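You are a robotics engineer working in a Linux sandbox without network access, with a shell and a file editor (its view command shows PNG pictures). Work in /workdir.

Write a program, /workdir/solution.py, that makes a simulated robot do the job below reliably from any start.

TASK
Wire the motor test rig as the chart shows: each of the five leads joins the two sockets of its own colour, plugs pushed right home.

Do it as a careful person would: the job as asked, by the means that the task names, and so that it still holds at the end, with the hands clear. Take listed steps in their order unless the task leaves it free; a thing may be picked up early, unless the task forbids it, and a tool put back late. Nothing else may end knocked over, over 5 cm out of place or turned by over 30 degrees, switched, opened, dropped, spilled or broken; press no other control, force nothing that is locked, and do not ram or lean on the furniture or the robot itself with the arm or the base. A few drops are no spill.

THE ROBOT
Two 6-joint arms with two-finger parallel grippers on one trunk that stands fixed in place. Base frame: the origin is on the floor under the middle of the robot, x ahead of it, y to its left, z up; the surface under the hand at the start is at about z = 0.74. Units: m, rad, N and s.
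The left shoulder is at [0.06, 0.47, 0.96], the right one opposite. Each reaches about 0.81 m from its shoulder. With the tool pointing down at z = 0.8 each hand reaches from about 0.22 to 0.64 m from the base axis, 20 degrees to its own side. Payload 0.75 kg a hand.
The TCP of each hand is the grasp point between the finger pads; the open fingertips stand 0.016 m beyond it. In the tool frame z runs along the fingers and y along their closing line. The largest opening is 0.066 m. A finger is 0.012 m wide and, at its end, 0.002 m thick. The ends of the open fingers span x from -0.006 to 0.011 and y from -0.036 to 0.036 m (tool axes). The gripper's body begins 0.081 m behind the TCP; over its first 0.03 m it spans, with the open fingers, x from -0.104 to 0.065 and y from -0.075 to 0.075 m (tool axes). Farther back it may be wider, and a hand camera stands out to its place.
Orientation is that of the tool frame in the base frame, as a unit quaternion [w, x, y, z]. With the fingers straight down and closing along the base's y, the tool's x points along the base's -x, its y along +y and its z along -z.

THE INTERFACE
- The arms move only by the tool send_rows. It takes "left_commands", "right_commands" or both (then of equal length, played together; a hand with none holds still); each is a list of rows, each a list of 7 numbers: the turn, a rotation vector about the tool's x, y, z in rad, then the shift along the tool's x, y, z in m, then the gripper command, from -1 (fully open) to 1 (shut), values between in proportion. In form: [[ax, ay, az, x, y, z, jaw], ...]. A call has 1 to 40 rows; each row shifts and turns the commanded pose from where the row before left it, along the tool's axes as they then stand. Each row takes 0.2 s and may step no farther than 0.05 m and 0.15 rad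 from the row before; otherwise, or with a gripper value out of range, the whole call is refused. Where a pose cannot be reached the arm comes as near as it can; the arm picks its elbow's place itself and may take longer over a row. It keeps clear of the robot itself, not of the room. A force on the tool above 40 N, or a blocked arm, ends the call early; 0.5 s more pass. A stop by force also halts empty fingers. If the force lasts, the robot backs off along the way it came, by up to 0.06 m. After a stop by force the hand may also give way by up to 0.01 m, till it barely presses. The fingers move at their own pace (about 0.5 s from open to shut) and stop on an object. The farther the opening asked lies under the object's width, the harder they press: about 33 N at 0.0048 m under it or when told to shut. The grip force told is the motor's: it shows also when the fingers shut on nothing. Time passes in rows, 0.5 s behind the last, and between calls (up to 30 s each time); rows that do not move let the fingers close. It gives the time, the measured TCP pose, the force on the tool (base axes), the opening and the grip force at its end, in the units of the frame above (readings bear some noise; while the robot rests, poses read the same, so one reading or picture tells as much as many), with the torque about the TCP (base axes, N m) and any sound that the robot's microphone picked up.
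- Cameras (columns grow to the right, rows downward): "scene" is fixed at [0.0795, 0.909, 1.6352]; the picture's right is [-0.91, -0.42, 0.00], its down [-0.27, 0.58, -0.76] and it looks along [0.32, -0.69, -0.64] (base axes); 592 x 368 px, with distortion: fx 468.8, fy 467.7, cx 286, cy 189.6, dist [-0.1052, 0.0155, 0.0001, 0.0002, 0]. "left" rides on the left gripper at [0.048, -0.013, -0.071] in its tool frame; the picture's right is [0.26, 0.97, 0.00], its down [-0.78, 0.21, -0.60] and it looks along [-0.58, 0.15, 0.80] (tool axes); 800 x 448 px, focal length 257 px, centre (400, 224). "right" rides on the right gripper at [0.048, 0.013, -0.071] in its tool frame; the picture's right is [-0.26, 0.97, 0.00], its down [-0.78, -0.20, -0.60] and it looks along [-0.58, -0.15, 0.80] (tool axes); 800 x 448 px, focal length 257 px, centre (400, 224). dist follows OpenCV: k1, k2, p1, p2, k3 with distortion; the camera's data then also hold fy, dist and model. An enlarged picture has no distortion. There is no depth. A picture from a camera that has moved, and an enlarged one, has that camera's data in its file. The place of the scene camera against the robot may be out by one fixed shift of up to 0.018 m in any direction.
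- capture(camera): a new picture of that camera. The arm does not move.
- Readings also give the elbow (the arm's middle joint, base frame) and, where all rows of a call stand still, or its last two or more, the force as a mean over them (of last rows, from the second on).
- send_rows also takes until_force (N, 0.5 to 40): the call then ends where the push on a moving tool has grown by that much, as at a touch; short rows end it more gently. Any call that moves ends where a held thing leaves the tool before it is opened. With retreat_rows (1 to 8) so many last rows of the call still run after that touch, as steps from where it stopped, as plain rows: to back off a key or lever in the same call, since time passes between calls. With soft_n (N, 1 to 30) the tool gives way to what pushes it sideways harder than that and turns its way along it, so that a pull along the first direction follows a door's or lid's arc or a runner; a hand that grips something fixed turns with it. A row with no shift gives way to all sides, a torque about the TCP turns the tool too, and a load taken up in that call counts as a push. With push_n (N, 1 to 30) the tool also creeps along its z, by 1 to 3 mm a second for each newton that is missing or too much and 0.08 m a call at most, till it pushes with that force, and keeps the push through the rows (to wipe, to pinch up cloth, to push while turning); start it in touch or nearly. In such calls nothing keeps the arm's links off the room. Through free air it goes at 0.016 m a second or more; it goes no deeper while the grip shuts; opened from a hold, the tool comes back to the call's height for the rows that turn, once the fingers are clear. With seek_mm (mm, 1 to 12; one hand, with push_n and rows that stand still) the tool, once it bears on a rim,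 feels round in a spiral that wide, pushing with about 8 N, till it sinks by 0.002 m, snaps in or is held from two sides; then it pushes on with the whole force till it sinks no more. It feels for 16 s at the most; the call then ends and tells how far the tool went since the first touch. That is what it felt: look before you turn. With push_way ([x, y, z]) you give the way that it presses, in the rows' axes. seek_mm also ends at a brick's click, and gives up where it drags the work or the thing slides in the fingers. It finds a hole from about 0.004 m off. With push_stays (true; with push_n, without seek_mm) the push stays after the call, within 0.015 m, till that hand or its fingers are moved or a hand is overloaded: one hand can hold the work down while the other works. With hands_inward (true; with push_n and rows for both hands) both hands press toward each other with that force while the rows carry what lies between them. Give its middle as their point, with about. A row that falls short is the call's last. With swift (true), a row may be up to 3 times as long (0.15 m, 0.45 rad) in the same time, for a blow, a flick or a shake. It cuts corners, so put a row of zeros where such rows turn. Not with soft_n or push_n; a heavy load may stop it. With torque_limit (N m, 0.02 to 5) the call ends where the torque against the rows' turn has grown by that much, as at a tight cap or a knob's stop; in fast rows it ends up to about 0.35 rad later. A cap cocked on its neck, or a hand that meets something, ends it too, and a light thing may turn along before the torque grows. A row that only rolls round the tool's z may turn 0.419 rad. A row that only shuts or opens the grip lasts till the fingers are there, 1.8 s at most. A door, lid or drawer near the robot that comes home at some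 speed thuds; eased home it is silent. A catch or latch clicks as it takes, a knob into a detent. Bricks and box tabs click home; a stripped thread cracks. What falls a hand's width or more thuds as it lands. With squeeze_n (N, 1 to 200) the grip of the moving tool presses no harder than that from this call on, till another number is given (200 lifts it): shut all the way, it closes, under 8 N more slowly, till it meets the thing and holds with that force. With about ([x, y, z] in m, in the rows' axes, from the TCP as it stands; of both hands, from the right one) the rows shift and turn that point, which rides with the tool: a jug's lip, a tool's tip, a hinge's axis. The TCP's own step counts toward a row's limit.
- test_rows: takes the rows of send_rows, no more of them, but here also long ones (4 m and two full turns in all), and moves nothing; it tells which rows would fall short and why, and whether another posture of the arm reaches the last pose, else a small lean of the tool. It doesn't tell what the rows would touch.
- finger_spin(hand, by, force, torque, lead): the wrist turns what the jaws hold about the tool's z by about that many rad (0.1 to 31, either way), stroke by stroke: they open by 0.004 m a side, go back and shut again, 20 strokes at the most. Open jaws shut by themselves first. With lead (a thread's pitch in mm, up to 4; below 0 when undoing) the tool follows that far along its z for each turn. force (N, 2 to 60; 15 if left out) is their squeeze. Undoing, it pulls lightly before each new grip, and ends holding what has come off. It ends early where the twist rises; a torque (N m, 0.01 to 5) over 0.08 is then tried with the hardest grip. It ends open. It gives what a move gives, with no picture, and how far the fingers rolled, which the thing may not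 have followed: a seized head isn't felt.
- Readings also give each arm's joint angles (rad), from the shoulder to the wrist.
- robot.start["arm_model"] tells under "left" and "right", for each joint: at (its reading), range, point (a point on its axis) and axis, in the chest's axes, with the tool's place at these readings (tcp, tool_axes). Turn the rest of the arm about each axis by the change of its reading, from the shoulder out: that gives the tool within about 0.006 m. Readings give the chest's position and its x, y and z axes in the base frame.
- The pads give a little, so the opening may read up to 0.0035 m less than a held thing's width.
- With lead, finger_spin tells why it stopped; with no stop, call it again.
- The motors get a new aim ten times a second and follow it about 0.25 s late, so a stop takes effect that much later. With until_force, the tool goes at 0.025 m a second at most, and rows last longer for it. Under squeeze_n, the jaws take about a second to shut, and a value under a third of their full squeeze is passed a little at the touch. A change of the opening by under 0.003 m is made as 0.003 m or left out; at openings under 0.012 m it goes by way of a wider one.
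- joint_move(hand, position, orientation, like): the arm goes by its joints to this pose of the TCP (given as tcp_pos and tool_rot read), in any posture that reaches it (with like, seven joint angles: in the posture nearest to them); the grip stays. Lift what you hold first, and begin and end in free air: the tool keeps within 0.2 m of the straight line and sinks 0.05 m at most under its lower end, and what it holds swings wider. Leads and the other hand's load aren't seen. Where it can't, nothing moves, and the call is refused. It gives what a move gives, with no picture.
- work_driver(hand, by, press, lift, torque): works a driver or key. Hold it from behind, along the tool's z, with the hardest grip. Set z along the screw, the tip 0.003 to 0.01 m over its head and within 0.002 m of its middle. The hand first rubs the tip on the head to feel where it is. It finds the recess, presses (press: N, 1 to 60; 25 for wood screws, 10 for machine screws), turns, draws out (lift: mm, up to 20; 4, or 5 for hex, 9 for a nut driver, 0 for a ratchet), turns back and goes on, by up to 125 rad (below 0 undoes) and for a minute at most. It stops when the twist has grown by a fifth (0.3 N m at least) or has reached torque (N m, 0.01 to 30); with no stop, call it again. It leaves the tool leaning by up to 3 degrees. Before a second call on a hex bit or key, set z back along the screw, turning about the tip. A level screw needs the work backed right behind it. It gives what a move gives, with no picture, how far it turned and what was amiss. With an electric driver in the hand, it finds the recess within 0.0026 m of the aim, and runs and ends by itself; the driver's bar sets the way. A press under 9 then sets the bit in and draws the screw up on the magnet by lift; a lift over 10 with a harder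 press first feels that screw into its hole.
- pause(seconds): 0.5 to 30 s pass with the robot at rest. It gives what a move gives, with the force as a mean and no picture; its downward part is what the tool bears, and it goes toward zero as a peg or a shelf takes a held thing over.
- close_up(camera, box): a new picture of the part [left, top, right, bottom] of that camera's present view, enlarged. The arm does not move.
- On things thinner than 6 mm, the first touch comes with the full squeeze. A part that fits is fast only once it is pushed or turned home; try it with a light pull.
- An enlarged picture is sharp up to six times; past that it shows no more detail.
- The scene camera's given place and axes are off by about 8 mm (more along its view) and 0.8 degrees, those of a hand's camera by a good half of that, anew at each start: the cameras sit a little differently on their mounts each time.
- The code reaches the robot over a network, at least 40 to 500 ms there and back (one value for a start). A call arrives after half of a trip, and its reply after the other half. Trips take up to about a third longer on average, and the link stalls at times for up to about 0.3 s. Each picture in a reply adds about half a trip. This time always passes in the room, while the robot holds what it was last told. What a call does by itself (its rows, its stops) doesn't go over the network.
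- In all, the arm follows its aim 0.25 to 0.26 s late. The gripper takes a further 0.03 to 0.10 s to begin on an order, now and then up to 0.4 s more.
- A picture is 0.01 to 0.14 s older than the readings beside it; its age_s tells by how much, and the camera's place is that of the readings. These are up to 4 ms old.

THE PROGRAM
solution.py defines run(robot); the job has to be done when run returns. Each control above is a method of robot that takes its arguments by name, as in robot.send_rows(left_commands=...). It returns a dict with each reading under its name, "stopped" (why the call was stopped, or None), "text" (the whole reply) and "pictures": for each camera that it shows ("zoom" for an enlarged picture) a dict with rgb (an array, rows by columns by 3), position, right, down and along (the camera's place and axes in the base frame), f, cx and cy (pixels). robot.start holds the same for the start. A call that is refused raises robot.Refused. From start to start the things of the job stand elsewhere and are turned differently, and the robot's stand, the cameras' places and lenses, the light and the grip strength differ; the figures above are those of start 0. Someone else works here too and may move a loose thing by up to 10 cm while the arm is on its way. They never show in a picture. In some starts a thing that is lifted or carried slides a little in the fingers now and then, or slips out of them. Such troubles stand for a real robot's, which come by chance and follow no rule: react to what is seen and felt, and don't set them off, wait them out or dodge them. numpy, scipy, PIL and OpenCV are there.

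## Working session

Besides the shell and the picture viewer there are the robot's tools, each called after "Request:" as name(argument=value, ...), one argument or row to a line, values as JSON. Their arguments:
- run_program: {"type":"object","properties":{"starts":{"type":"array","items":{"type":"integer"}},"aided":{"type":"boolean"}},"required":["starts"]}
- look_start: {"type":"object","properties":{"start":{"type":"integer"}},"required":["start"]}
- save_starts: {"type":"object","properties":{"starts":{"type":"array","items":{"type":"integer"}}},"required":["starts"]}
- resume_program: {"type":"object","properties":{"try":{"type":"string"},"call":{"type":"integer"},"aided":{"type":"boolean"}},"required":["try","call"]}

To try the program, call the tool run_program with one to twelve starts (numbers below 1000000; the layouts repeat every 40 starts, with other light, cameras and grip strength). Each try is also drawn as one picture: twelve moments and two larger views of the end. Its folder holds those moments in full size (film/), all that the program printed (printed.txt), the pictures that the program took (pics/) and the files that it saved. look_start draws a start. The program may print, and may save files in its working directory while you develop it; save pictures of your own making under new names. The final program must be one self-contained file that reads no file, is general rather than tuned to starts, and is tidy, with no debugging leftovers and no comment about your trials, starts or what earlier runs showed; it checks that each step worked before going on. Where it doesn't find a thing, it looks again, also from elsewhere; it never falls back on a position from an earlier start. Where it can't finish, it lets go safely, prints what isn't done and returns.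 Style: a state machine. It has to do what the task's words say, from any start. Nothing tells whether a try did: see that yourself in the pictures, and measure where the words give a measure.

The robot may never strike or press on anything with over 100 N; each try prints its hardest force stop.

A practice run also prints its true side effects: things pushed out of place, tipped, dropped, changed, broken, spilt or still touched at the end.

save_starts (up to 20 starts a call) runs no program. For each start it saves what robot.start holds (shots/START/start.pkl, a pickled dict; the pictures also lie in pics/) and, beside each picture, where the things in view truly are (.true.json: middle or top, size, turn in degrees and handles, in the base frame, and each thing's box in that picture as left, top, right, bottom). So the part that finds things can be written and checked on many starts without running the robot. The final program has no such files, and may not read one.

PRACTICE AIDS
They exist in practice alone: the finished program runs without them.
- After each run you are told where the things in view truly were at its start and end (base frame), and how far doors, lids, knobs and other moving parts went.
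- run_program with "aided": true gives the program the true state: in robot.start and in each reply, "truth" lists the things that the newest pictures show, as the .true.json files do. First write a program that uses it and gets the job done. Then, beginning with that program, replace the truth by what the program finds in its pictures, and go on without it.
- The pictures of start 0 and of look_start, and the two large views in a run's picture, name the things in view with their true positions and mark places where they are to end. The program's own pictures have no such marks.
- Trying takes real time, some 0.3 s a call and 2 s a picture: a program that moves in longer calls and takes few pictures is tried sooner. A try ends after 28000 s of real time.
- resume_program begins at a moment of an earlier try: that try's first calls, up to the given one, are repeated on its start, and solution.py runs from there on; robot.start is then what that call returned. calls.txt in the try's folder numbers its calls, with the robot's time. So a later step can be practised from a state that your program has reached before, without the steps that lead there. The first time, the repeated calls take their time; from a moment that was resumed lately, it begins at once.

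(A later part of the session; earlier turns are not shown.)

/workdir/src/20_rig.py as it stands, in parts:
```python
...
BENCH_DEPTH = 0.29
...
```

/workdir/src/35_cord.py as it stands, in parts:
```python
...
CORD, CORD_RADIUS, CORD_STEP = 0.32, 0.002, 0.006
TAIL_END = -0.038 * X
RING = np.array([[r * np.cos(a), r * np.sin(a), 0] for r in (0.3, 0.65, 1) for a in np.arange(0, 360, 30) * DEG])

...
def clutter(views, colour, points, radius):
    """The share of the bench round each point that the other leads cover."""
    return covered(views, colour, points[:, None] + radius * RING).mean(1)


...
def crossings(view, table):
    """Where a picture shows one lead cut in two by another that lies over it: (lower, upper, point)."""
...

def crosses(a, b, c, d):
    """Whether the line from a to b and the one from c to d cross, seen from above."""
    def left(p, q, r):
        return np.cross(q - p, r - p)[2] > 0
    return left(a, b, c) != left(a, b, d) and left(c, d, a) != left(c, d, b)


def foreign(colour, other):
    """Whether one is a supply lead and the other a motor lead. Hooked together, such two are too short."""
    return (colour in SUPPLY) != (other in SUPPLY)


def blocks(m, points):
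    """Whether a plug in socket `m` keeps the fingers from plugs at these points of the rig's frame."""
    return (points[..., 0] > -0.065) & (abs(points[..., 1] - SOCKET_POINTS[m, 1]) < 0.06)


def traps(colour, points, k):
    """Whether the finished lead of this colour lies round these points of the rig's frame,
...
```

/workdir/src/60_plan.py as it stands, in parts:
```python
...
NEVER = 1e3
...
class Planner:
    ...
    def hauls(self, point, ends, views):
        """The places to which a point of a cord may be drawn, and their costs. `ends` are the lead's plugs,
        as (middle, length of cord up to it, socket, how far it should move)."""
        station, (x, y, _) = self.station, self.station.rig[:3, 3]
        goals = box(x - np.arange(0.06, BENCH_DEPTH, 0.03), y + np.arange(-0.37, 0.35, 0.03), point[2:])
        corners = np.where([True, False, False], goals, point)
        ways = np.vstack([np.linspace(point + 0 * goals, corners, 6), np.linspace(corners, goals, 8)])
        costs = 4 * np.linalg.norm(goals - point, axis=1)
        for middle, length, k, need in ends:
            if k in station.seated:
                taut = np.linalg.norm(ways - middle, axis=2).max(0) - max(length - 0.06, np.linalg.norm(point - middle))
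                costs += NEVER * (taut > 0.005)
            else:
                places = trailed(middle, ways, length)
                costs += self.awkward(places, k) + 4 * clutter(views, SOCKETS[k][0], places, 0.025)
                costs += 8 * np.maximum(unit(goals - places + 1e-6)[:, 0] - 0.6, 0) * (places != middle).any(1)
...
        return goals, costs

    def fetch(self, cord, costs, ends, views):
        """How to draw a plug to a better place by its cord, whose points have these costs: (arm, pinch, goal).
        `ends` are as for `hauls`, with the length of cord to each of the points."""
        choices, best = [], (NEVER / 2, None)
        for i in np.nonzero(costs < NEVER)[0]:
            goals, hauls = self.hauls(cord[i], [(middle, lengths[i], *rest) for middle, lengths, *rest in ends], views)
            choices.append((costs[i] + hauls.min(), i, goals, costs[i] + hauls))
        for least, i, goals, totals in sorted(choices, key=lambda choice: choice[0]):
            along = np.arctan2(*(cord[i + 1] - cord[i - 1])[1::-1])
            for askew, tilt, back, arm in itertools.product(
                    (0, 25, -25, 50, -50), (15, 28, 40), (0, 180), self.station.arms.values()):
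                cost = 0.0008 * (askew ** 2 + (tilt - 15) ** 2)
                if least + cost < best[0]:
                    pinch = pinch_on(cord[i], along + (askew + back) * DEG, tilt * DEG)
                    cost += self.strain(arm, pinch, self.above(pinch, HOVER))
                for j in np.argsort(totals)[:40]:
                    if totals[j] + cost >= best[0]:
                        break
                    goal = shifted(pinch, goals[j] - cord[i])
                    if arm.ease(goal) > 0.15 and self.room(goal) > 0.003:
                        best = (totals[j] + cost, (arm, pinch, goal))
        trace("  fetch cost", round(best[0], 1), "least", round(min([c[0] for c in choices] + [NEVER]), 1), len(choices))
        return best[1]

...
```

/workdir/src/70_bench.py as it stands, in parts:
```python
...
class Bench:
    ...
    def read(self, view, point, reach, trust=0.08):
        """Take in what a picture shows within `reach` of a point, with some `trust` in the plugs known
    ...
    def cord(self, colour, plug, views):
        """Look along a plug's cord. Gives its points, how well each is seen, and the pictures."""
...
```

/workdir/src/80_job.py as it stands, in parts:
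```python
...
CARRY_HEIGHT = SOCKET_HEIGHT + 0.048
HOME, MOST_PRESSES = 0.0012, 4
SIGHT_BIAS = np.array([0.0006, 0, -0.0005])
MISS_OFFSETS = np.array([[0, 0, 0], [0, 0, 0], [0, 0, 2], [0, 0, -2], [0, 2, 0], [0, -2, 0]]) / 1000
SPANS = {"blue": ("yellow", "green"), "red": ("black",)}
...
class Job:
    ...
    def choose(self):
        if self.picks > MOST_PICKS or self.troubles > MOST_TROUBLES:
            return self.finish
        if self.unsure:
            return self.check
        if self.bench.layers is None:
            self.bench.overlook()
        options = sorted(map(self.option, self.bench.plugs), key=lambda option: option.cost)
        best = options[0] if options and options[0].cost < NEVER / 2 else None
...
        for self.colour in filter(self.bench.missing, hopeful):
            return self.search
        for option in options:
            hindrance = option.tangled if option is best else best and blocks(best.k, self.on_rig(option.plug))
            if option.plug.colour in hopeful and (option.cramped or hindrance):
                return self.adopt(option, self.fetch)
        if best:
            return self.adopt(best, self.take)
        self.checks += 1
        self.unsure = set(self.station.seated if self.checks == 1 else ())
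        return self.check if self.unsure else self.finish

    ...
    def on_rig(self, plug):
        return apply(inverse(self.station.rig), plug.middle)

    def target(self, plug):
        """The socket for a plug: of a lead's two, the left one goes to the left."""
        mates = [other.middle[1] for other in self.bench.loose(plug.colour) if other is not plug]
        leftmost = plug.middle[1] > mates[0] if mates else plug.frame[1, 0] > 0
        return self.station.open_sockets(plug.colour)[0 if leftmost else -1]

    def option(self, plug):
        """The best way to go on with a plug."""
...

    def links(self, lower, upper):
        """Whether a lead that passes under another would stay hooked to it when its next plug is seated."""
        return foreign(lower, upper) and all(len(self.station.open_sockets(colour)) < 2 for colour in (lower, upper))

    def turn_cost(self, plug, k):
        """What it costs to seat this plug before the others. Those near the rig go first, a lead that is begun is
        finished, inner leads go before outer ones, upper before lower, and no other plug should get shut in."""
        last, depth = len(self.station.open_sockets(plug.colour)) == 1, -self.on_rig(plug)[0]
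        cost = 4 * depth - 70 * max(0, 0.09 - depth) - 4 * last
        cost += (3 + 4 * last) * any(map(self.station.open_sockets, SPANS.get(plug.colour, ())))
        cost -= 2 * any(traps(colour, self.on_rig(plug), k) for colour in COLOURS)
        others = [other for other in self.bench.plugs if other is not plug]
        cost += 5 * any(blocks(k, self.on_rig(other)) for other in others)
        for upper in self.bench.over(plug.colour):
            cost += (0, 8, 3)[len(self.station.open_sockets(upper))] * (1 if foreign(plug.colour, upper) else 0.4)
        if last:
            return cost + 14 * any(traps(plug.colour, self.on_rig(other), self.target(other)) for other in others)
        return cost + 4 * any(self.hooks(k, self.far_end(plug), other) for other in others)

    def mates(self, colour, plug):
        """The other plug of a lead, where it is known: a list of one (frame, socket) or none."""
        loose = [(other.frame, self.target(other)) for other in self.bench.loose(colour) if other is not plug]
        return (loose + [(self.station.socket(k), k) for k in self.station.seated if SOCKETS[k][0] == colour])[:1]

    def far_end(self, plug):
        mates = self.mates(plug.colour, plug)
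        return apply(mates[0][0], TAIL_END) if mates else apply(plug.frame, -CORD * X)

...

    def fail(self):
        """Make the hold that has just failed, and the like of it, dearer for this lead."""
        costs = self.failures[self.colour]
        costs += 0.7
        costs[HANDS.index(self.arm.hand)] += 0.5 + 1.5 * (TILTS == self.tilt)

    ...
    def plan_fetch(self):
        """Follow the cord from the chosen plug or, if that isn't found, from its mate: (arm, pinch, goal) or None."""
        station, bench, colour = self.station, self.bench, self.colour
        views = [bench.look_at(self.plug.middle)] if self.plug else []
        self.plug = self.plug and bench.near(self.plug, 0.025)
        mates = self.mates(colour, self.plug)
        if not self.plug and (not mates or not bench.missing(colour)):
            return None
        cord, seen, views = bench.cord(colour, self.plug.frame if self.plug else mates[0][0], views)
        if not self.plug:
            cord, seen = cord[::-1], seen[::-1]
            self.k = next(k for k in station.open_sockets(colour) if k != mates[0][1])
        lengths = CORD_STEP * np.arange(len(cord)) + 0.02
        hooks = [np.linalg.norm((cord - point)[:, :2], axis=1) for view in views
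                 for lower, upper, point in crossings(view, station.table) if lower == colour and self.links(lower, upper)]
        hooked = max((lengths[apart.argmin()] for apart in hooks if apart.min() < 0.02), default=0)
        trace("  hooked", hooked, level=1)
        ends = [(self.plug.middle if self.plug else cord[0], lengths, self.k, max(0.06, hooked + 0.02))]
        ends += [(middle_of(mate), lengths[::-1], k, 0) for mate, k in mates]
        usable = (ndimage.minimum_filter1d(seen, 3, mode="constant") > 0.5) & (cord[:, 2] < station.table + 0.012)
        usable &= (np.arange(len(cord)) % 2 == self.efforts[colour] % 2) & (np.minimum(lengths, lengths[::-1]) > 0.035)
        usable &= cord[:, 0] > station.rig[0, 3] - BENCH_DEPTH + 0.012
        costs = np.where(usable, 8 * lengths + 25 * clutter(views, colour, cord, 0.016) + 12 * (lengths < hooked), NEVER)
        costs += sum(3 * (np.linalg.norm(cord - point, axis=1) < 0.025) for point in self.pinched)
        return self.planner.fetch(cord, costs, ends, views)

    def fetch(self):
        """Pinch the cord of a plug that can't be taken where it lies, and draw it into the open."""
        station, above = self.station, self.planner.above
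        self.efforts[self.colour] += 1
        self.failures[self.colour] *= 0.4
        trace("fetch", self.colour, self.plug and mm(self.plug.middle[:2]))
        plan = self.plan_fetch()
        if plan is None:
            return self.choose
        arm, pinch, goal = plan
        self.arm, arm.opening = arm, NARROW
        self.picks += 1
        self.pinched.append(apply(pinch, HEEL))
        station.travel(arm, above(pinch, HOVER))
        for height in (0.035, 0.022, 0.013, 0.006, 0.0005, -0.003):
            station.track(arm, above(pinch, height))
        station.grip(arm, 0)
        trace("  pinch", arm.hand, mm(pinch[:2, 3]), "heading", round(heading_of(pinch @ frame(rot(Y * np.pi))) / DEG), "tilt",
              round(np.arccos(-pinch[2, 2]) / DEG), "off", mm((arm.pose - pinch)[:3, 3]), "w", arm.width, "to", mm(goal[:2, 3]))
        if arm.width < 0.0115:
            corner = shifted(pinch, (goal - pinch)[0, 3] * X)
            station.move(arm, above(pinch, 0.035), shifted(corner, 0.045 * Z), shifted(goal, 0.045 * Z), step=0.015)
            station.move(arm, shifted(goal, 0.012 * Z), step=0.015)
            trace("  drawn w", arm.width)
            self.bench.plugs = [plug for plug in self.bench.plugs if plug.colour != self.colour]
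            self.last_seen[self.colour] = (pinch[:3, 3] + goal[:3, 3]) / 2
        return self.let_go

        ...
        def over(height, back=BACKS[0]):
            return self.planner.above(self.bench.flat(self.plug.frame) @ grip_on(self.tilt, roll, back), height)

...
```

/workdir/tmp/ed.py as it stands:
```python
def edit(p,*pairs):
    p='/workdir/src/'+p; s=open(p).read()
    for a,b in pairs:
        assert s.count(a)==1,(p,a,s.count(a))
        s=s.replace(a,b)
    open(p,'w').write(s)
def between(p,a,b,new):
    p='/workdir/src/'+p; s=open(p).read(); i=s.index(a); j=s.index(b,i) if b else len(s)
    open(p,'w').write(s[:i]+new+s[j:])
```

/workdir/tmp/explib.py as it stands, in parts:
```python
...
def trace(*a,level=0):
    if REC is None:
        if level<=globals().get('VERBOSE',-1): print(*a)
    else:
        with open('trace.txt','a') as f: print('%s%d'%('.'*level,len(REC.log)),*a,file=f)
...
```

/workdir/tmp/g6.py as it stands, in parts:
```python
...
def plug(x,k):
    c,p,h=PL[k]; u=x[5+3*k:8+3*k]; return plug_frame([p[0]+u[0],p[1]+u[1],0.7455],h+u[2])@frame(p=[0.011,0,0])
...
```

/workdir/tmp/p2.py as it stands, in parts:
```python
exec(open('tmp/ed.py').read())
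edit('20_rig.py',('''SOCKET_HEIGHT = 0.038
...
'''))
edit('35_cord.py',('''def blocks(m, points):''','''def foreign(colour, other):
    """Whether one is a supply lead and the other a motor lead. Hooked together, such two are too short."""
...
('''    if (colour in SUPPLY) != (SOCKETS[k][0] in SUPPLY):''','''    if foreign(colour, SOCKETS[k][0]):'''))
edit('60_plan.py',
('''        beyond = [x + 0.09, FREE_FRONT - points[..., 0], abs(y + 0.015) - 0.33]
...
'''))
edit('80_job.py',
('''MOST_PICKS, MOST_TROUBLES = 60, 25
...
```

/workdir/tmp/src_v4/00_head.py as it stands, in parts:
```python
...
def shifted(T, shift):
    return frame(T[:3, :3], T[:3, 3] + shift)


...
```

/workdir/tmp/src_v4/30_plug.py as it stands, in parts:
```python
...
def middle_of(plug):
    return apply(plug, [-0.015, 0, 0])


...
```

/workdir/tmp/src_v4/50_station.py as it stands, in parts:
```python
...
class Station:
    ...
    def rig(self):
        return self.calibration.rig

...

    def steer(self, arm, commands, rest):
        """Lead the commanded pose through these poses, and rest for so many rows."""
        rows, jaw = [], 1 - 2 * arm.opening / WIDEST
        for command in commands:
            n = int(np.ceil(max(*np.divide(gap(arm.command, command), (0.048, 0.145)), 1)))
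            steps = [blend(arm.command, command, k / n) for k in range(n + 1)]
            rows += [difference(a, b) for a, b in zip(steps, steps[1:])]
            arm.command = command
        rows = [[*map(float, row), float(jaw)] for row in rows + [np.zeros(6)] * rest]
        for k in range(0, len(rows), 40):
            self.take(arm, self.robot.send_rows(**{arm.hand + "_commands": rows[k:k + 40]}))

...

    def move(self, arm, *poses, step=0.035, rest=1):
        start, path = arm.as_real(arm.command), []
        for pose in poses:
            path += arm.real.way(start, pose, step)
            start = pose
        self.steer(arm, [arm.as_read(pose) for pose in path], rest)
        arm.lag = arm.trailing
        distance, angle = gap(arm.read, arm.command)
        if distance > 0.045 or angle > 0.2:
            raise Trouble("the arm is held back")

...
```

View /workdir/tmp/o.png

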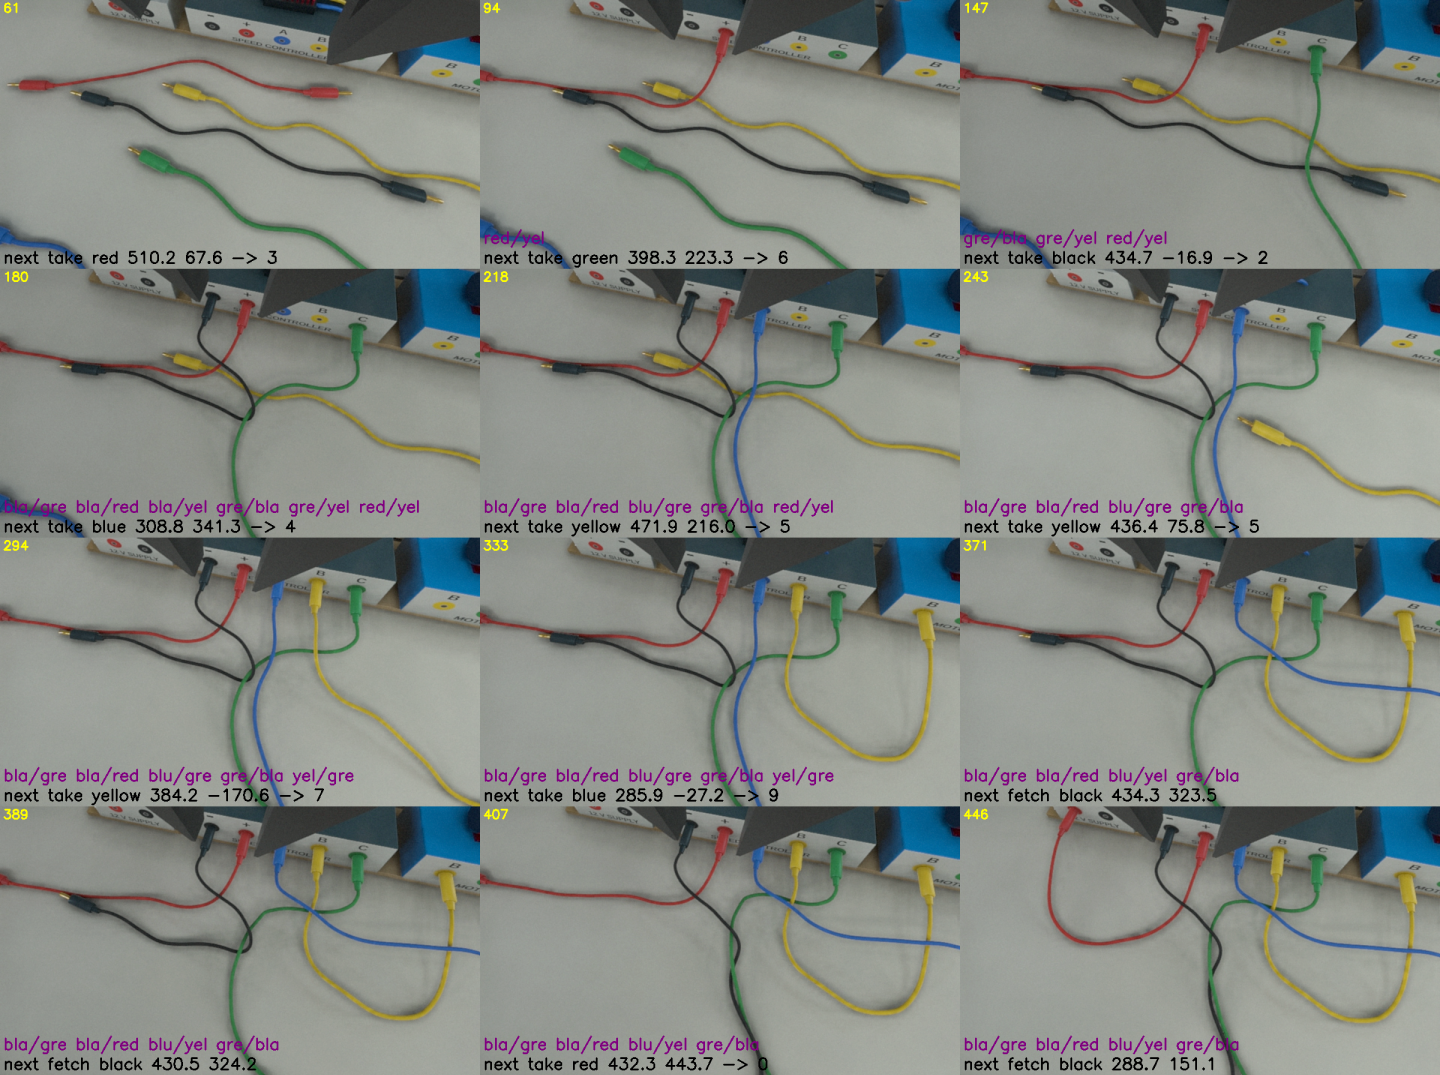

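```bash
cd /workdir && cat > tmp/p3.py <<'E'
exec(open('tmp/ed.py').read())
between('35_cord.py','def crosses(','def foreign(','')
edit('50_station.py',
('''    def steer(self, arm, commands, rest):
        """Lead the commanded pose through these poses, and rest for so many rows."""''','''    def steer(self, arm, commands, rest, **limits):
        """Lead the commanded pose through these poses, and rest for so many rows."""'''),
('''rows[k:k + 40]}))''','''rows[k:k + 40]}, **limits))'''),
('''step=0.035, rest=1):''','''step=0.035, rest=1, **limits):'''),
('''for pose in path], rest)''','''for pose in path], rest, **limits)'''))
edit('60_plan.py',
('''        as (middle, length of cord up to it, socket, how far it should move)."""''','''        as (middle, length of cord up to it, socket)."""'''),
('''        for middle, length, k, need in ends:''','''        for middle, length, k in ends:'''),
('''                costs += 70 * np.maximum(need - np.linalg.norm(places - middle, axis=1), 0)
''',''))
between('60_plan.py','    def fetch(self, cord','            choices.append(','''    def fetch(self, cord, costs, ends, snags, views):
        """How to draw a lead to a better place by its cord, whose points have these costs: (arm, pinch, goal).
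        `ends` are its plugs, as (middle, length of cord from it to each point, socket). The ends have to be
        drawn past the points numbered in `snags`."""
        choices, best = [], (NEVER / 2, None)
        for i in np.nonzero(costs < NEVER)[0]:
            goals, hauls = self.hauls(cord[i], [(middle, lengths[i], k) for middle, lengths, k in ends], views)
            for j in snags:
                length = (CORD_LENGTHS if j < i else CORD_LENGTHS[::-1])[i]
                hauls += 70 / len(snags) * np.maximum(length + 0.05 - np.linalg.norm(goals - cord[j], axis=1), 0)
''')
edit('35_cord.py',('''TAIL_END = -0.038 * X
''','''CORD_LENGTHS = np.arange(0, CORD, CORD_STEP) + 0.02
TAIL_END = -0.038 * X
'''))
between('80_job.py','    def links(','    def mates(','''    def links(self, lower, upper):
        """Whether a loose lead has to be drawn out from under another before it is begun."""
        return foreign(lower, upper) and len(self.station.open_sockets(upper)) < len(self.station.open_sockets(lower)) == 2

    def turn_cost(self, plug, k):
        """What it costs to seat this plug before the others. A lead that is begun is finished. Else those near
        the rig go first, inner before outer ones, upper before lower ones, and such as shut no other plug in."""
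        open_sockets, depth = self.station.open_sockets, -self.on_rig(plug)[0]
        if len(open_sockets(plug.colour)) == 1:
            return -20
        cost = 4 * depth - 70 * max(0, 0.09 - depth) + 7 * any(map(open_sockets, SPANS.get(plug.colour, ())))
        cost += 3 * sum(bool(open_sockets(upper)) for upper in self.bench.over(plug.colour))
        for other in self.bench.plugs:
            if other is not plug:
                cost += 3 * blocks(k, self.on_rig(other)) + 2 * traps(plug.colour, self.on_rig(other), self.target(other))
        return cost

''')
between('80_job.py','    def far_end(','    def fail(','')
edit('80_job.py',
('''            hindrance = option.tangled if option is best else best and blocks(best.k, self.on_rig(option.plug))
''','''            hindrance = best and (option.tangled and option.plug.colour == best.plug.colour
                                  or option is not best and blocks(best.k, self.on_rig(option.plug)))
'''),
('''shifted(goal, 0.045 * Z), step=0.015)
''','''shifted(goal, 0.045 * Z),
                         step=0.015, until_force=MOST_PULL)
'''),
('''HOME, MOST_PRESSES = 0.0012, 4
''','''HOME, MOST_PRESSES, MOST_PULL = 0.0012, 4, 20
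'''))
between('80_job.py','        lengths = CORD_STEP * np','    def fetch(self):','''        lengths = CORD_LENGTHS
        ends = [(self.plug.middle if self.plug else cord[0], lengths, self.k)]
        ends += [(middle_of(mate), lengths[::-1], k) for mate, k in mates]
        hooks = [np.linalg.norm((cord - point)[:, :2], axis=1) for view in views
                 for lower, upper, point in crossings(view, station.table) if lower == colour and self.links(lower, upper)]
        snags = [apart.argmin() for apart in hooks if apart.min() < 0.02] or [0]
        trace("  snags", snags, level=1)
        usable = (ndimage.minimum_filter1d(seen, 3, mode="constant") > 0.5) & (cord[:, 2] < station.table + 0.012)
        usable &= (np.arange(len(cord)) % 2 == self.efforts[colour] % 2) & (np.minimum(lengths, lengths[::-1]) > 0.035)
        usable &= cord[:, 0] > station.rig[0, 3] - BENCH_DEPTH + 0.012
        costs = np.where(usable, 8 * lengths + 25 * clutter(views, colour, cord, 0.016), NEVER)
        costs += sum(3 * (np.linalg.norm(cord - point, axis=1) < 0.025) for point in self.pinched)
        return self.planner.fetch(cord, costs, ends, snags, views)

''')
E
python3 tmp/p3.py; tmp/build.sh tmp/dev.py; python3 tmp/names.py; python3 -c "
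import numpy as np
print(len(np.arange(0,.32,.006)), 1+len(np.arange(.006,.32,.006)))"; sed -n '/def choose/,/def adopt/p' src/80_job.py
```

```text
1990 solution.py
undefined set()
unused {'peek', '__init__', 'true_plugs', '__getattr__', 'reading_pose'}
attrs {'cramped'}
54 54
    def choose(self):
        if self.picks > MOST_PICKS or self.troubles > MOST_TROUBLES:
            return self.finish
        if self.unsure:
            return self.check
        if self.bench.layers is None:
            self.bench.overlook()
        options = sorted(map(self.option, self.bench.plugs), key=lambda option: option.cost)
        best = options[0] if options and options[0].cost < NEVER / 2 else None
        hopeful = [colour for colour in COLOURS if self.efforts[colour] < PATIENCE * (1 if best else 2)]
        for self.colour in filter(self.bench.missing, hopeful):
            return self.search
        for option in options:
            hindrance = best and (option.tangled and option.plug.colour == best.plug.colour
                                  or option is not best and blocks(best.k, self.on_rig(option.plug)))
            if option.plug.colour in hopeful and (option.cramped or hindrance):
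                return self.adopt(option, self.fetch)
        if best:
            return self.adopt(best, self.take)
        self.checks += 1
        self.unsure = set(self.station.seated if self.checks == 1 else ())
        return self.check if self.unsure else self.finish

    def adopt(self, option, state):
```

Request:
run_program(
  starts=[29,44,56,67,58,62,95,89,52,47,60,66],
  aided=true,
)

```text
start 29: the program ran to its end; ended at 1094 s after 613 calls; force stops 0; side effects: none; picture: runs/021_start29/film.png
truly, at the start (base frame, m): blue lead middle [0.308, 0.172, 0.742]; blue plug middle [0.313, 0.341, 0.745], turned -1.0 degrees; blue plug middle [0.302, 0.003, 0.745], turned -2.0 degrees; red lead middle [0.492, 0.223, 0.743]; red plug middle [0.44, 0.385, 0.745], turned 178.0 degrees; red plug middle [0.51, 0.055, 0.745], turned 37.0 degrees; green lead middle [0.371, 0.054, 0.742]; green plug middle [0.401, 0.221, 0.745], turned 170.0 degrees; green plug middle [0.343, -0.112, 0.745], turned -9.0 degrees; black lead middle [0.437, 0.141, 0.742]; black plug middle [0.443, 0.31, 0.745], turned 177.0 degrees; black plug middle [0.432, -0.028, 0.745], turned -1.0 degrees; yellow lead middle [0.459, 0.044, 0.742]; yellow plug middle [0.474, 0.212, 0.745], turned 173.0 degrees; yellow plug middle [0.445, -0.125, 0.745], turned -4.0 degrees; scrap tray middle [0.5, -0.375, 0.751], turned -90.0 degrees
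truly, at the end (base frame, m): blue lead middle [0.476, -0.013, 0.775]; blue plug middle [0.534, 0.115, 0.778], turned -91.0 degrees; blue plug middle [0.534, -0.136, 0.778], turned -87.0 degrees; red lead middle [0.472, 0.256, 0.757]; red plug middle [0.534, 0.321, 0.778], turned 88.0 degrees; red plug middle [0.534, 0.156, 0.778], turned 90.0 degrees; green lead middle [0.447, -0.032, 0.761]; green plug middle [0.534, 0.033, 0.778], turned -91.0 degrees; green plug middle [0.534, -0.095, 0.778], turned -90.0 degrees; black lead middle [0.445, 0.236, 0.761]; black plug middle [0.534, 0.28, 0.778], turned 89.0 degrees; black plug middle [0.534, 0.197, 0.778], turned 87.0 degrees; yellow lead middle [0.448, 0.009, 0.759]; yellow plug middle [0.534, 0.074, 0.778], turned 89.0 degrees; yellow plug middle [0.534, -0.054, 0.778], turned -90.0 degrees; clutch nut middle [0.36, -0.47, 0.746], turned -90.0 degrees
seated 10 picks 13 troubles 0 real 1125 cpu 34

start 44: the program ran to its end; ended at 1060 s after 623 calls; force stops 0; side effects: none; picture: runs/021_start44/film.png
truly, at the start (base frame, m): blue lead middle [0.226, 0.111, 0.745]; blue plug middle [0.247, 0.277, 0.746], turned 179.0 degrees; blue plug middle [0.222, -0.056, 0.746], turned 5.0 degrees; red lead middle [0.236, -0.014, 0.743]; red plug middle [0.264, 0.144, 0.746], turned -109.0 degrees; red plug middle [0.253, -0.18, 0.745], turned -172.0 degrees; green lead middle [0.32, 0.129, 0.742]; green plug middle [0.328, 0.298, 0.745], turned 178.0 degrees; green plug middle [0.314, -0.04, 0.745], turned -1.0 degrees; black lead middle [0.388, 0.1, 0.742]; black plug middle [0.368, 0.268, 0.745], turned -177.0 degrees; black plug middle [0.409, -0.068, 0.745], turned 9.0 degrees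; yellow lead middle [0.386, -0.029, 0.744]; yellow plug middle [0.416, 0.137, 0.746], turned -125.0 degrees; yellow plug middle [0.369, -0.197, 0.745], turned -2.0 degrees; wiring chart middle [0.645, 0.04, 0.873], turned -90.0 degrees
truly, at the end (base frame, m): blue lead middle [0.376, -0.06, 0.775]; blue plug middle [0.434, 0.065, 0.778], turned 90.0 degrees; blue plug middle [0.434, -0.186, 0.778], turned 89.0 degrees; red lead middle [0.35, 0.187, 0.767]; red plug middle [0.434, 0.271, 0.778], turned -91.0 degrees; red plug middle [0.434, 0.106, 0.778], turned 44.0 degrees; green lead middle [0.346, -0.077, 0.761]; green plug middle [0.434, -0.017, 0.778], turned -90.0 degrees; green plug middle [0.434, -0.145, 0.778], turned -89.0 degrees; black lead middle [0.348, 0.199, 0.761]; black plug middle [0.434, 0.23, 0.778], turned -90.0 degrees; black plug middle [0.434, 0.147, 0.778], turned 83.0 degrees; yellow lead middle [0.354, -0.019, 0.758]; yellow plug middle [0.434, 0.024, 0.778], turned -89.0 degrees; yellow plug middle [0.434, -0.104, 0.778], turned -91.0 degrees; clutch nut middle [0.26, -0.52, 0.746], turned -90.0 degrees
seated 10 picks 16 troubles 0 real 1219 cpu 41

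start 56: the program ran to its end; ended at 947 s after 561 calls; force stops 0; side effects: none; picture: runs/021_start56/film.png
truly, at the start (base frame, m): blue lead middle [0.328, 0.101, 0.743]; blue plug middle [0.312, 0.269, 0.745], turned -176.0 degrees; blue plug middle [0.316, -0.065, 0.745], turned -152.0 degrees; red lead middle [0.34, 0.007, 0.743]; red plug middle [0.306, 0.171, 0.746], turned 15.0 degrees; red plug middle [0.346, -0.16, 0.745], turned -175.0 degrees; green lead middle [0.512, -0.041, 0.742]; green plug middle [0.517, 0.128, 0.745], turned 179.0 degrees; green plug middle [0.51, -0.21, 0.745], turned -2.0 degrees; black lead middle [0.424, 0.118, 0.742]; black plug middle [0.409, 0.286, 0.745], turned -175.0 degrees; black plug middle [0.441, -0.05, 0.745], turned 6.0 degrees; yellow lead middle [0.506, 0.078, 0.744]; yellow plug middle [0.492, 0.246, 0.745], turned -177.0 degrees; yellow plug middle [0.529, -0.089, 0.745], turned -44.0 degrees; scrap tray middle [0.5, -0.425, 0.751], turned -90.0 degrees
truly, at the end (base frame, m): blue lead middle [0.475, -0.059, 0.776]; blue plug middle [0.534, 0.065, 0.778], turned -90.0 degrees; blue plug middle [0.534, -0.186, 0.778], turned -87.0 degrees; red lead middle [0.449, 0.185, 0.762]; red plug middle [0.534, 0.27, 0.778], turned -84.0 degrees; red plug middle [0.534, 0.106, 0.778], turned 91.0 degrees; green lead middle [0.447, -0.092, 0.76]; green plug middle [0.534, -0.017, 0.778], turned 91.0 degrees; green plug middle [0.534, -0.145, 0.778], turned 90.0 degrees; black lead middle [0.444, 0.19, 0.76]; black plug middle [0.534, 0.23, 0.778], turned -90.0 degrees; black plug middle [0.534, 0.147, 0.778], turned -90.0 degrees; yellow lead middle [0.448, -0.034, 0.763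]; yellow plug middle [0.534, 0.024, 0.778], turned -90.0 degrees; yellow plug middle [0.534, -0.104, 0.778], turned -90.0 degrees; clutch nut middle [0.36, -0.52, 0.746], turned -90.0 degrees
seated 10 picks 14 troubles 0 real 1054 cpu 29

start 67: the program ran to its end; ended at 2476 s after 1074 calls; force stops 1, the hardest at 40 N; side effects: none; picture: runs/021_start67/film.png
truly, at the start (base frame, m): blue lead middle [0.209, -0.076, 0.742]; blue plug middle [0.219, 0.092, 0.745], turned -3.0 degrees; blue plug middle [0.198, -0.245, 0.745], turned -4.0 degrees; red lead middle [0.251, 0.056, 0.742]; red plug middle [0.224, 0.223, 0.745], turned -177.0 degrees; red plug middle [0.278, -0.111, 0.745], turned 11.0 degrees; green lead middle [0.391, -0.156, 0.742]; green plug middle [0.417, 0.011, 0.745], turned 173.0 degrees; green plug middle [0.366, -0.323, 0.745], turned -6.0 degrees; black lead middle [0.375, 0.022, 0.743]; black plug middle [0.344, 0.188, 0.745], turned -170.0 degrees; black plug middle [0.407, -0.144, 0.746], turned -79.0 degrees; yellow lead middle [0.335, -0.078, 0.743]; yellow plug middle [0.387, 0.082, 0.746], turned -101.0 degrees; yellow plug middle [0.283, -0.239, 0.745], turned -16.0 degrees; scrap tray middle [0.4, -0.525, 0.751], turned -90.0 degrees
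truly, at the end (base frame, m): blue lead middle [0.391, -0.168, 0.78]; blue plug middle [0.434, -0.036, 0.778], turned -88.0 degrees; blue plug middle [0.434, -0.286, 0.778], turned 90.0 degrees; red lead middle [0.352, 0.084, 0.77]; red plug middle [0.434, 0.17, 0.778], turned -54.0 degrees; red plug middle [0.434, 0.006, 0.778], turned -90.0 degrees; green lead middle [0.38, -0.192, 0.762]; green plug middle [0.434, -0.117, 0.778], turned -62.0 degrees; green plug middle [0.434, -0.245, 0.778], turned -91.0 degrees; black lead middle [0.353, 0.099, 0.761]; black plug middle [0.434, 0.047, 0.778], turned -104.0 degrees; black plug middle [0.434, 0.129, 0.778], turned 97.0 degrees; yellow lead middle [0.365, -0.153, 0.759]; yellow plug middle [0.434, -0.076, 0.778], turned -49.0 degrees; yellow plug middle [0.434, -0.204, 0.778], turned -93.0 degrees; scrap tray middle [0.4, -0.525, 0.751], turned -90.0 degrees
lift: stopped in row 5 (right hand): the held thing left the tool; the commanded pose is now the measured one
fetch: stopped in row 12 (left hand): the force on the tool changed by as much as was asked; the commanded pose now lies on the row's line, as far along as the tool got
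fetch: stopped in row 33 (right hand): the force on the tool changed by as much as was asked; the commanded pose now lies on the row's line, as far along as the tool got
fetch: stopped in row 8 (left hand): the force on the tool changed by as much as was asked; the commanded pose now lies on the row's line, as far along as the tool got
take: stopped in row 1 (right hand): the force on the tool passed its limit at 40 N (the readings are from after the stop); the commanded pose is now the measured one
seated 10 picks 26 troubles 5 real 2476 cpu 73

start 58: the program ran to its end; ended at 863 s after 567 calls; force stops 1, the hardest at 40 N; side effects: none; picture: runs/021_start58/film.png
truly, at the start (base frame, m): blue lead middle [0.324, 0.004, 0.742]; blue plug middle [0.343, 0.172, 0.745], turned -6.0 degrees; blue plug middle [0.306, -0.164, 0.745], turned -6.0 degrees; red lead middle [0.411, 0.074, 0.742]; red plug middle [0.463, 0.234, 0.745], turned 145.0 degrees; red plug middle [0.377, -0.093, 0.745], turned 121.0 degrees; green lead middle [0.408, -0.141, 0.742]; green plug middle [0.407, 0.028, 0.745], turned 179.0 degrees; green plug middle [0.41, -0.31, 0.745], turned 2.0 degrees; black lead middle [0.461, -0.149, 0.742]; black plug middle [0.44, 0.019, 0.745], turned -173.0 degrees; black plug middle [0.484, -0.316, 0.745], turned 7.0 degrees; yellow lead middle [0.501, 0.016, 0.742]; yellow plug middle [0.521, 0.184, 0.745], turned 168.0 degrees; yellow plug middle [0.487, -0.152, 0.745], turned -4.0 degrees; wiring chart middle [0.748, -0.052, 0.873], turned -91.0 degrees
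truly, at the end (base frame, m): blue lead middle [0.476, -0.162, 0.775]; blue plug middle [0.534, -0.035, 0.778], turned -90.0 degrees; blue plug middle [0.534, -0.286, 0.778], turned -89.0 degrees; red lead middle [0.451, 0.087, 0.759]; red plug middle [0.534, 0.171, 0.778], turned -32.0 degrees; red plug middle [0.534, 0.006, 0.778], turned 89.0 degrees; green lead middle [0.445, -0.178, 0.76]; green plug middle [0.534, -0.117, 0.778], turned 77.0 degrees; green plug middle [0.534, -0.245, 0.778], turned 91.0 degrees; black lead middle [0.453, 0.105, 0.766]; black plug middle [0.534, 0.13, 0.778], turned -87.0 degrees; black plug middle [0.534, 0.047, 0.778], turned 90.0 degrees; yellow lead middle [0.447, -0.138, 0.76]; yellow plug middle [0.534, -0.076, 0.778], turned 90.0 degrees; yellow plug middle [0.534, -0.204, 0.778], turned 100.0 degrees; clutch nut middle [0.36, -0.62, 0.746], turned -90.0 degrees
push: stopped in row 4 (left hand): the force on the tool passed its limit at 40 N (the readings are from after the stop); the commanded pose is now the measured one
seated 10 picks 13 troubles 0 real 998 cpu 29

start 62: the program ran to its end; ended at 966 s after 567 calls; force stops 0; side effects: none; picture: runs/021_start62/film.png
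truly, at the start (base frame, m): blue lead middle [0.246, 0.04, 0.742]; blue plug middle [0.229, 0.208, 0.745], turned 6.0 degrees; blue plug middle [0.263, -0.129, 0.745], turned -73.0 degrees; red lead middle [0.341, 0.114, 0.742]; red plug middle [0.349, 0.283, 0.745], turned 173.0 degrees; red plug middle [0.333, -0.055, 0.745], turned -1.0 degrees; green lead middle [0.368, -0.039, 0.742]; green plug middle [0.352, 0.129, 0.745], turned -174.0 degrees; green plug middle [0.385, -0.207, 0.745], turned 7.0 degrees; black lead middle [0.473, -0.023, 0.742]; black plug middle [0.482, 0.145, 0.745], turned 176.0 degrees; black plug middle [0.465, -0.192, 0.745], turned -2.0 degrees; yellow lead middle [0.392, 0.066, 0.742]; yellow plug middle [0.394, 0.234, 0.745], turned 174.0 degrees; yellow plug middle [0.427, -0.097, 0.745], turned 150.0 degrees; scrap tray middle [0.45, -0.425, 0.751], turned -90.0 degrees
truly, at the end (base frame, m): blue lead middle [0.426, -0.063, 0.776]; blue plug middle [0.484, 0.065, 0.778], turned 92.0 degrees; blue plug middle [0.484, -0.186, 0.778], turned 96.0 degrees; red lead middle [0.399, 0.19, 0.769]; red plug middle [0.484, 0.271, 0.778], turned 92.0 degrees; red plug middle [0.484, 0.106, 0.778], turned -165.0 degrees; green lead middle [0.399, -0.071, 0.759]; green plug middle [0.484, -0.017, 0.778], turned -90.0 degrees; green plug middle [0.484, -0.145, 0.778], turned 101.0 degrees; black lead middle [0.397, 0.208, 0.765]; black plug middle [0.484, 0.23, 0.778], turned -90.0 degrees; black plug middle [0.484, 0.147, 0.778], turned 90.0 degrees; yellow lead middle [0.431, -0.076, 0.777]; yellow plug middle [0.484, 0.024, 0.778], turned 90.0 degrees; yellow plug middle [0.484, -0.104, 0.778], turned -90.0 degrees; clutch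 nut middle [0.31, -0.52, 0.746], turned -90.0 degrees
seated 10 picks 13 troubles 0 real 1092 cpu 36

start 95: the program ran to its end; ended at 1039 s after 580 calls; force stops 1, the hardest at 40 N; side effects: none; picture: runs/021_start95/film.png
truly, at the start (base frame, m): blue lead middle [0.374, -0.071, 0.742]; blue plug middle [0.329, 0.092, 0.745], turned 16.0 degrees; blue plug middle [0.419, -0.234, 0.745], turned 15.0 degrees; red lead middle [0.501, 0.154, 0.743]; red plug middle [0.456, 0.316, 0.745], turned -166.0 degrees; red plug middle [0.539, -0.01, 0.746], turned 8.0 degrees; green lead middle [0.387, 0.082, 0.742]; green plug middle [0.379, 0.251, 0.745], turned -177.0 degrees; green plug middle [0.396, -0.087, 0.745], turned 4.0 degrees; black lead middle [0.433, 0.028, 0.742]; black plug middle [0.431, 0.197, 0.745], turned 180.0 degrees; black plug middle [0.436, -0.141, 0.745], turned 2.0 degrees; yellow lead middle [0.51, 0.087, 0.743]; yellow plug middle [0.528, 0.253, 0.745], turned -179.0 degrees; yellow plug middle [0.473, -0.077, 0.745], turned -5.0 degrees
truly, at the end (base frame, m): blue lead middle [0.477, -0.063, 0.774]; blue plug middle [0.534, 0.065, 0.778], turned -89.0 degrees; blue plug middle [0.534, -0.186, 0.778], turned -97.0 degrees; red lead middle [0.447, 0.189, 0.771]; red plug middle [0.534, 0.271, 0.778], turned -90.0 degrees; red plug middle [0.534, 0.106, 0.778], turned -90.0 degrees; green lead middle [0.448, -0.08, 0.758]; green plug middle [0.534, -0.017, 0.778], turned 90.0 degrees; green plug middle [0.534, -0.145, 0.778], turned 121.0 degrees; black lead middle [0.443, 0.183, 0.767]; black plug middle [0.534, 0.23, 0.778], turned 90.0 degrees; black plug middle [0.534, 0.147, 0.778],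 turned 90.0 degrees; yellow lead middle [0.452, -0.022, 0.761]; yellow plug middle [0.534, 0.024, 0.778], turned -90.0 degrees; yellow plug middle [0.534, -0.104, 0.778], turned -91.0 degrees; clutch nut middle [0.36, -0.52, 0.746], turned -90.0 degrees
push: stopped in row 7 (left hand): the force on the tool passed its limit at 40 N (the readings are from after the stop); the commanded pose is now the measured one
seated 10 picks 16 troubles 0 real 1165 cpu 33

start 89: the program ran to its end; ended at 1068 s after 608 calls; force stops 0; side effects: none; picture: runs/021_start89/film.png
truly, at the start (base frame, m): blue lead middle [0.253, -0.02, 0.742]; blue plug middle [0.239, 0.149, 0.745], turned 5.0 degrees; blue plug middle [0.267, -0.188, 0.745], turned 5.0 degrees; red lead middle [0.428, -0.202, 0.742]; red plug middle [0.457, -0.035, 0.745], turned 164.0 degrees; red plug middle [0.399, -0.368, 0.745], turned -8.0 degrees; green lead middle [0.332, -0.154, 0.743]; green plug middle [0.351, 0.014, 0.746], turned -29.0 degrees; green plug middle [0.315, -0.322, 0.745], turned 175.0 degrees; black lead middle [0.355, -0.08, 0.742]; black plug middle [0.331, 0.087, 0.745], turned -174.0 degrees; black plug middle [0.381, -0.247, 0.745], turned 9.0 degrees; yellow lead middle [0.401, -0.038, 0.742]; yellow plug middle [0.381, 0.13, 0.745], turned -175.0 degrees; yellow plug middle [0.422, -0.205, 0.745], turned 8.0 degrees; wiring chart middle [0.695, -0.11, 0.873], turned -90.0 degrees
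truly, at the end (base frame, m): blue lead middle [0.426, -0.213, 0.774]; blue plug middle [0.484, -0.085, 0.778], turned -29.0 degrees; blue plug middle [0.484, -0.336, 0.778], turned 91.0 degrees; red lead middle [0.402, 0.041, 0.78]; red plug middle [0.484, -0.044, 0.778], turned 89.0 degrees; red plug middle [0.484, 0.121, 0.778], turned -114.0 degrees; green lead middle [0.401, -0.215, 0.761]; green plug middle [0.484, -0.167, 0.778], turned 45.0 degrees; green plug middle [0.484, -0.295, 0.778], turned 92.0 degrees; black lead middle [0.393, 0.039, 0.764]; black plug middle [0.484, 0.08, 0.778], turned 90.0 degrees; black plug middle [0.484, -0.003, 0.778], turned 90.0 degrees; yellow lead middle [0.398, -0.193, 0.761]; yellow plug middle [0.484, -0.126, 0.778], turned 18.0 degrees; yellow plug middle [0.484, -0.254, 0.778], turned 95.0 degrees; scrap tray middle [0.45, -0.575, 0.751], turned -90.0 degrees
seated 10 picks 15 troubles 0 real 1144 cpu 38

start 52: the program ran to its end; ended at 809 s after 529 calls; force stops 0; side effects: none; picture: runs/021_start52/film.png
truly, at the start (base frame, m): blue lead middle [0.302, 0.027, 0.744]; blue plug middle [0.377, 0.175, 0.746], turned -45.0 degrees; blue plug middle [0.277, -0.137, 0.745], turned 180.0 degrees; red lead middle [0.349, 0.225, 0.742]; red plug middle [0.369, 0.393, 0.745], turned 174.0 degrees; red plug middle [0.33, 0.057, 0.745], turned 29.0 degrees; green lead middle [0.31, 0.115, 0.742]; green plug middle [0.277, 0.281, 0.745], turned -167.0 degrees; green plug middle [0.345, -0.05, 0.745], turned 11.0 degrees; black lead middle [0.375, 0.091, 0.742]; black plug middle [0.357, 0.259, 0.745], turned -169.0 degrees; black plug middle [0.396, -0.077, 0.745], turned -22.0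 degrees; yellow lead middle [0.434, 0.051, 0.742]; yellow plug middle [0.428, 0.219, 0.745], turned -180.0 degrees; yellow plug middle [0.442, -0.119, 0.745], turned 3.0 degrees
truly, at the end (base frame, m): blue lead middle [0.428, -0.008, 0.773]; blue plug middle [0.484, 0.115, 0.778], turned -109.0 degrees; blue plug middle [0.484, -0.136, 0.778], turned -69.0 degrees; red lead middle [0.4, 0.239, 0.766]; red plug middle [0.484, 0.321, 0.778], turned 94.0 degrees; red plug middle [0.484, 0.156, 0.778], turned -84.0 degrees; green lead middle [0.398, -0.027, 0.761]; green plug middle [0.484, 0.033, 0.778], turned -90.0 degrees; green plug middle [0.484, -0.095, 0.778], turned -92.0 degrees; black lead middle [0.394, 0.238, 0.761]; black plug middle [0.484, 0.28, 0.778], turned -90.0 degrees; black plug middle [0.484, 0.197, 0.778], turned -90.0 degrees; yellow lead middle [0.399, 0.013, 0.76]; yellow plug middle [0.484, 0.074, 0.778], turned 83.0 degrees; yellow plug middle [0.484, -0.054, 0.778], turned -91.0 degrees; clutch nut middle [0.31, -0.47, 0.746], turned -90.0 degrees
seated 10 picks 13 troubles 0 real 956 cpu 30

start 47: the program ran to its end; ended at 1497 s after 765 calls; force stops 3, the hardest at 40 N; side effects: none; picture: runs/021_start47/film.png
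truly, at the start (base frame, m): blue lead middle [0.324, -0.194, 0.742]; blue plug middle [0.292, -0.028, 0.745], turned -1.0 degrees; blue plug middle [0.356, -0.359, 0.745], turned -6.0 degrees; red lead middle [0.343, -0.118, 0.743]; red plug middle [0.378, 0.047, 0.745], turned 172.0 degrees; red plug middle [0.308, -0.283, 0.745], turned -21.0 degrees; green lead middle [0.468, -0.172, 0.743]; green plug middle [0.523, -0.012, 0.746], turned -96.0 degrees; green plug middle [0.414, -0.332, 0.745], turned -10.0 degrees; black lead middle [0.435, -0.081, 0.742]; black plug middle [0.445, 0.087, 0.745], turned 175.0 degrees; black plug middle [0.414, -0.249, 0.745], turned -9.0 degrees; yellow lead middle [0.503, -0.088, 0.742]; yellow plug middle [0.52, 0.08, 0.745], turned 172.0 degrees; yellow plug middle [0.488, -0.256, 0.745], turned 55.0 degrees
truly, at the end (base frame, m): blue lead middle [0.477, -0.213, 0.778]; blue plug middle [0.534, -0.085, 0.778], turned 90.0 degrees; blue plug middle [0.534, -0.336, 0.778], turned 90.0 degrees; red lead middle [0.456, 0.039, 0.77]; red plug middle [0.534, 0.121, 0.778], turned 90.0 degrees; red plug middle [0.534, -0.044, 0.778], turned 90.0 degrees; green lead middle [0.447, -0.231, 0.76]; green plug middle [0.534, -0.167, 0.778], turned 89.0 degrees; green plug middle [0.534, -0.295, 0.778], turned 92.0 degrees; black lead middle [0.445, 0.035, 0.763]; black plug middle [0.534, 0.08, 0.778], turned -91.0 degrees; black plug middle [0.534, -0.003, 0.778], turned -89.0 degrees; yellow lead middle [0.448, -0.179, 0.764]; yellow plug middle [0.534, -0.126, 0.778], turned 86.0 degrees; yellow plug middle [0.534, -0.254, 0.778], turned 89.0 degrees; clutch nut middle [0.36, -0.67, 0.746], turned -90.0 degrees
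push: stopped in row 3 (right hand): the force on the tool passed its limit at 40 N (the readings are from after the stop); the commanded pose is now the measured one
push: stopped in row 3 (right hand): the force on the tool passed its limit at 40 N (the readings are from after the stop); the commanded pose is now the measured one
push: stopped in row 4 (right hand): the force on the tool passed its limit at 40 N (the readings are from after the stop); the commanded pose is now the measured one
seated 10 picks 22 troubles 0 real 1594 cpu 48

start 60: the program ran to its end; ended at 1158 s after 690 calls; force stops 0; side effects: none; picture: runs/021_start60/film.png
truly, at the start (base frame, m): blue lead middle [0.273, -0.028, 0.742]; blue plug middle [0.28, 0.141, 0.745], turned -2.0 degrees; blue plug middle [0.266, -0.197, 0.745], turned -2.0 degrees; red lead middle [0.32, 0.099, 0.742]; red plug middle [0.331, 0.268, 0.745], turned 170.0 degrees; red plug middle [0.309, -0.069, 0.745], turned -4.0 degrees; green lead middle [0.35, 0.206, 0.742]; green plug middle [0.344, 0.375, 0.745], turned -178.0 degrees; green plug middle [0.357, 0.037, 0.745], turned 3.0 degrees; black lead middle [0.473, 0.15, 0.742]; black plug middle [0.459, 0.318, 0.745], turned -176.0 degrees; black plug middle [0.489, -0.019, 0.745], turned 6.0 degrees; yellow lead middle [0.44, -0.036, 0.742]; yellow plug middle [0.448, 0.133, 0.745], turned 176.0 degrees; yellow plug middle [0.434, -0.205, 0.745], turned -1.0 degrees; wiring chart middle [0.693, 0.056, 0.873], turned -90.0 degrees
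truly, at the end (base frame, m): blue lead middle [0.426, -0.012, 0.776]; blue plug middle [0.484, 0.115, 0.778], turned -165.0 degrees; blue plug middle [0.484, -0.136, 0.778], turned -85.0 degrees; red lead middle [0.4, 0.239, 0.764]; red plug middle [0.484, 0.321, 0.778], turned 88.0 degrees; red plug middle [0.484, 0.156, 0.778], turned -40.0 degrees; green lead middle [0.397, -0.022, 0.763]; green plug middle [0.484, 0.033, 0.778], turned 90.0 degrees; green plug middle [0.484, -0.095, 0.778], turned 90.0 degrees; black lead middle [0.396, 0.237, 0.759]; black plug middle [0.484, 0.28, 0.778], turned -90.0 degrees; black plug middle [0.484, 0.197, 0.778], turned -90.0 degrees; yellow lead middle [0.414, 0.015, 0.762]; yellow plug middle [0.484, 0.074, 0.778], turned -90.0 degrees; yellow plug middle [0.484, -0.054, 0.778], turned 94.0 degrees; clutch nut middle [0.31, -0.47, 0.746], turned -90.0 degrees
seated 10 picks 17 troubles 0 real 1264 cpu 43

start 66: the program ran to its end; ended at 3621 s after 1986 calls; force stops 0; side effects: none; picture: runs/021_start66/film.png
truly, at the start (base frame, m): blue lead middle [0.261, 0.04, 0.742]; blue plug middle [0.279, 0.208, 0.745], turned -5.0 degrees; blue plug middle [0.243, -0.128, 0.745], turned -6.0 degrees; red lead middle [0.386, 0.072, 0.744]; red plug middle [0.348, 0.236, 0.745], turned 178.0 degrees; red plug middle [0.423, -0.091, 0.745], turned 10.0 degrees; green lead middle [0.32, -0.166, 0.742]; green plug middle [0.29, 0.001, 0.745], turned -170.0 degrees; green plug middle [0.351, -0.332, 0.745], turned 11.0 degrees; black lead middle [0.375, 0.092, 0.742]; black plug middle [0.402, 0.258, 0.745], turned 177.0 degrees; black plug middle [0.348, -0.074, 0.745], turned -13.0 degrees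; yellow lead middle [0.438, -0.155, 0.742]; yellow plug middle [0.441, 0.014, 0.745], turned 11.0 degrees; yellow plug middle [0.441, -0.324, 0.745], turned 168.0 degrees
truly, at the end (base frame, m): blue plug middle [0.199, -0.069, 0.745], turned 92.0 degrees; red lead middle [0.353, 0.09, 0.758]; red plug middle [0.434, 0.171, 0.778], turned 33.0 degrees; red plug middle [0.434, 0.006, 0.778], turned 93.0 degrees; green lead middle [0.347, -0.171, 0.759]; green plug middle [0.434, -0.117, 0.778], turned 74.0 degrees; green plug middle [0.433, -0.245, 0.778], turned -88.0 degrees; black lead middle [0.346, 0.094, 0.758]; black plug middle [0.434, 0.13, 0.778], turned 90.0 degrees; black plug middle [0.434, 0.047, 0.778], turned -90.0 degrees; yellow lead middle [0.431, -0.184, 0.742]; yellow plug middle [0.44, -0.016, 0.745], turned 172.0 degrees; yellow plug middle [0.442, -0.352, 0.745], turned 9.0 degrees; scrap tray middle [0.4, -0.525, 0.751], turned -90.0 degrees; clutch nut middle [0.26, -0.62, 0.746], turned -90.0 degrees; drive unit middle [0.38, -0.688, 0.79], turned -90.0 degrees
fetch: stopped in row 3 (right hand): the force on the tool changed by as much as was asked; the commanded pose now lies on the row's line, as far along as the tool got
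fetch: stopped in row 2 (right hand): the force on the tool changed by as much as was asked; the commanded pose now lies on the row's line, as far along as the tool got
fetch: stopped in row 2 (right hand): the force on the tool changed by as much as was asked; the commanded pose now lies on the row's line, as far along as the tool got
fetch: stopped in row 2 (right hand): the force on the tool changed by as much as was asked; the commanded pose now lies on the row's line, as far along as the tool got
not done: socket 5 from the left (blue, A) has no plug
not done: socket 6 from the left (yellow, B) has no plug
not done: socket 8 from the left (yellow, B) has no plug
not done: socket 10 from the left (blue, A) has no plug
seated 6 picks 60 troubles 4 real 3156 cpu 135
```

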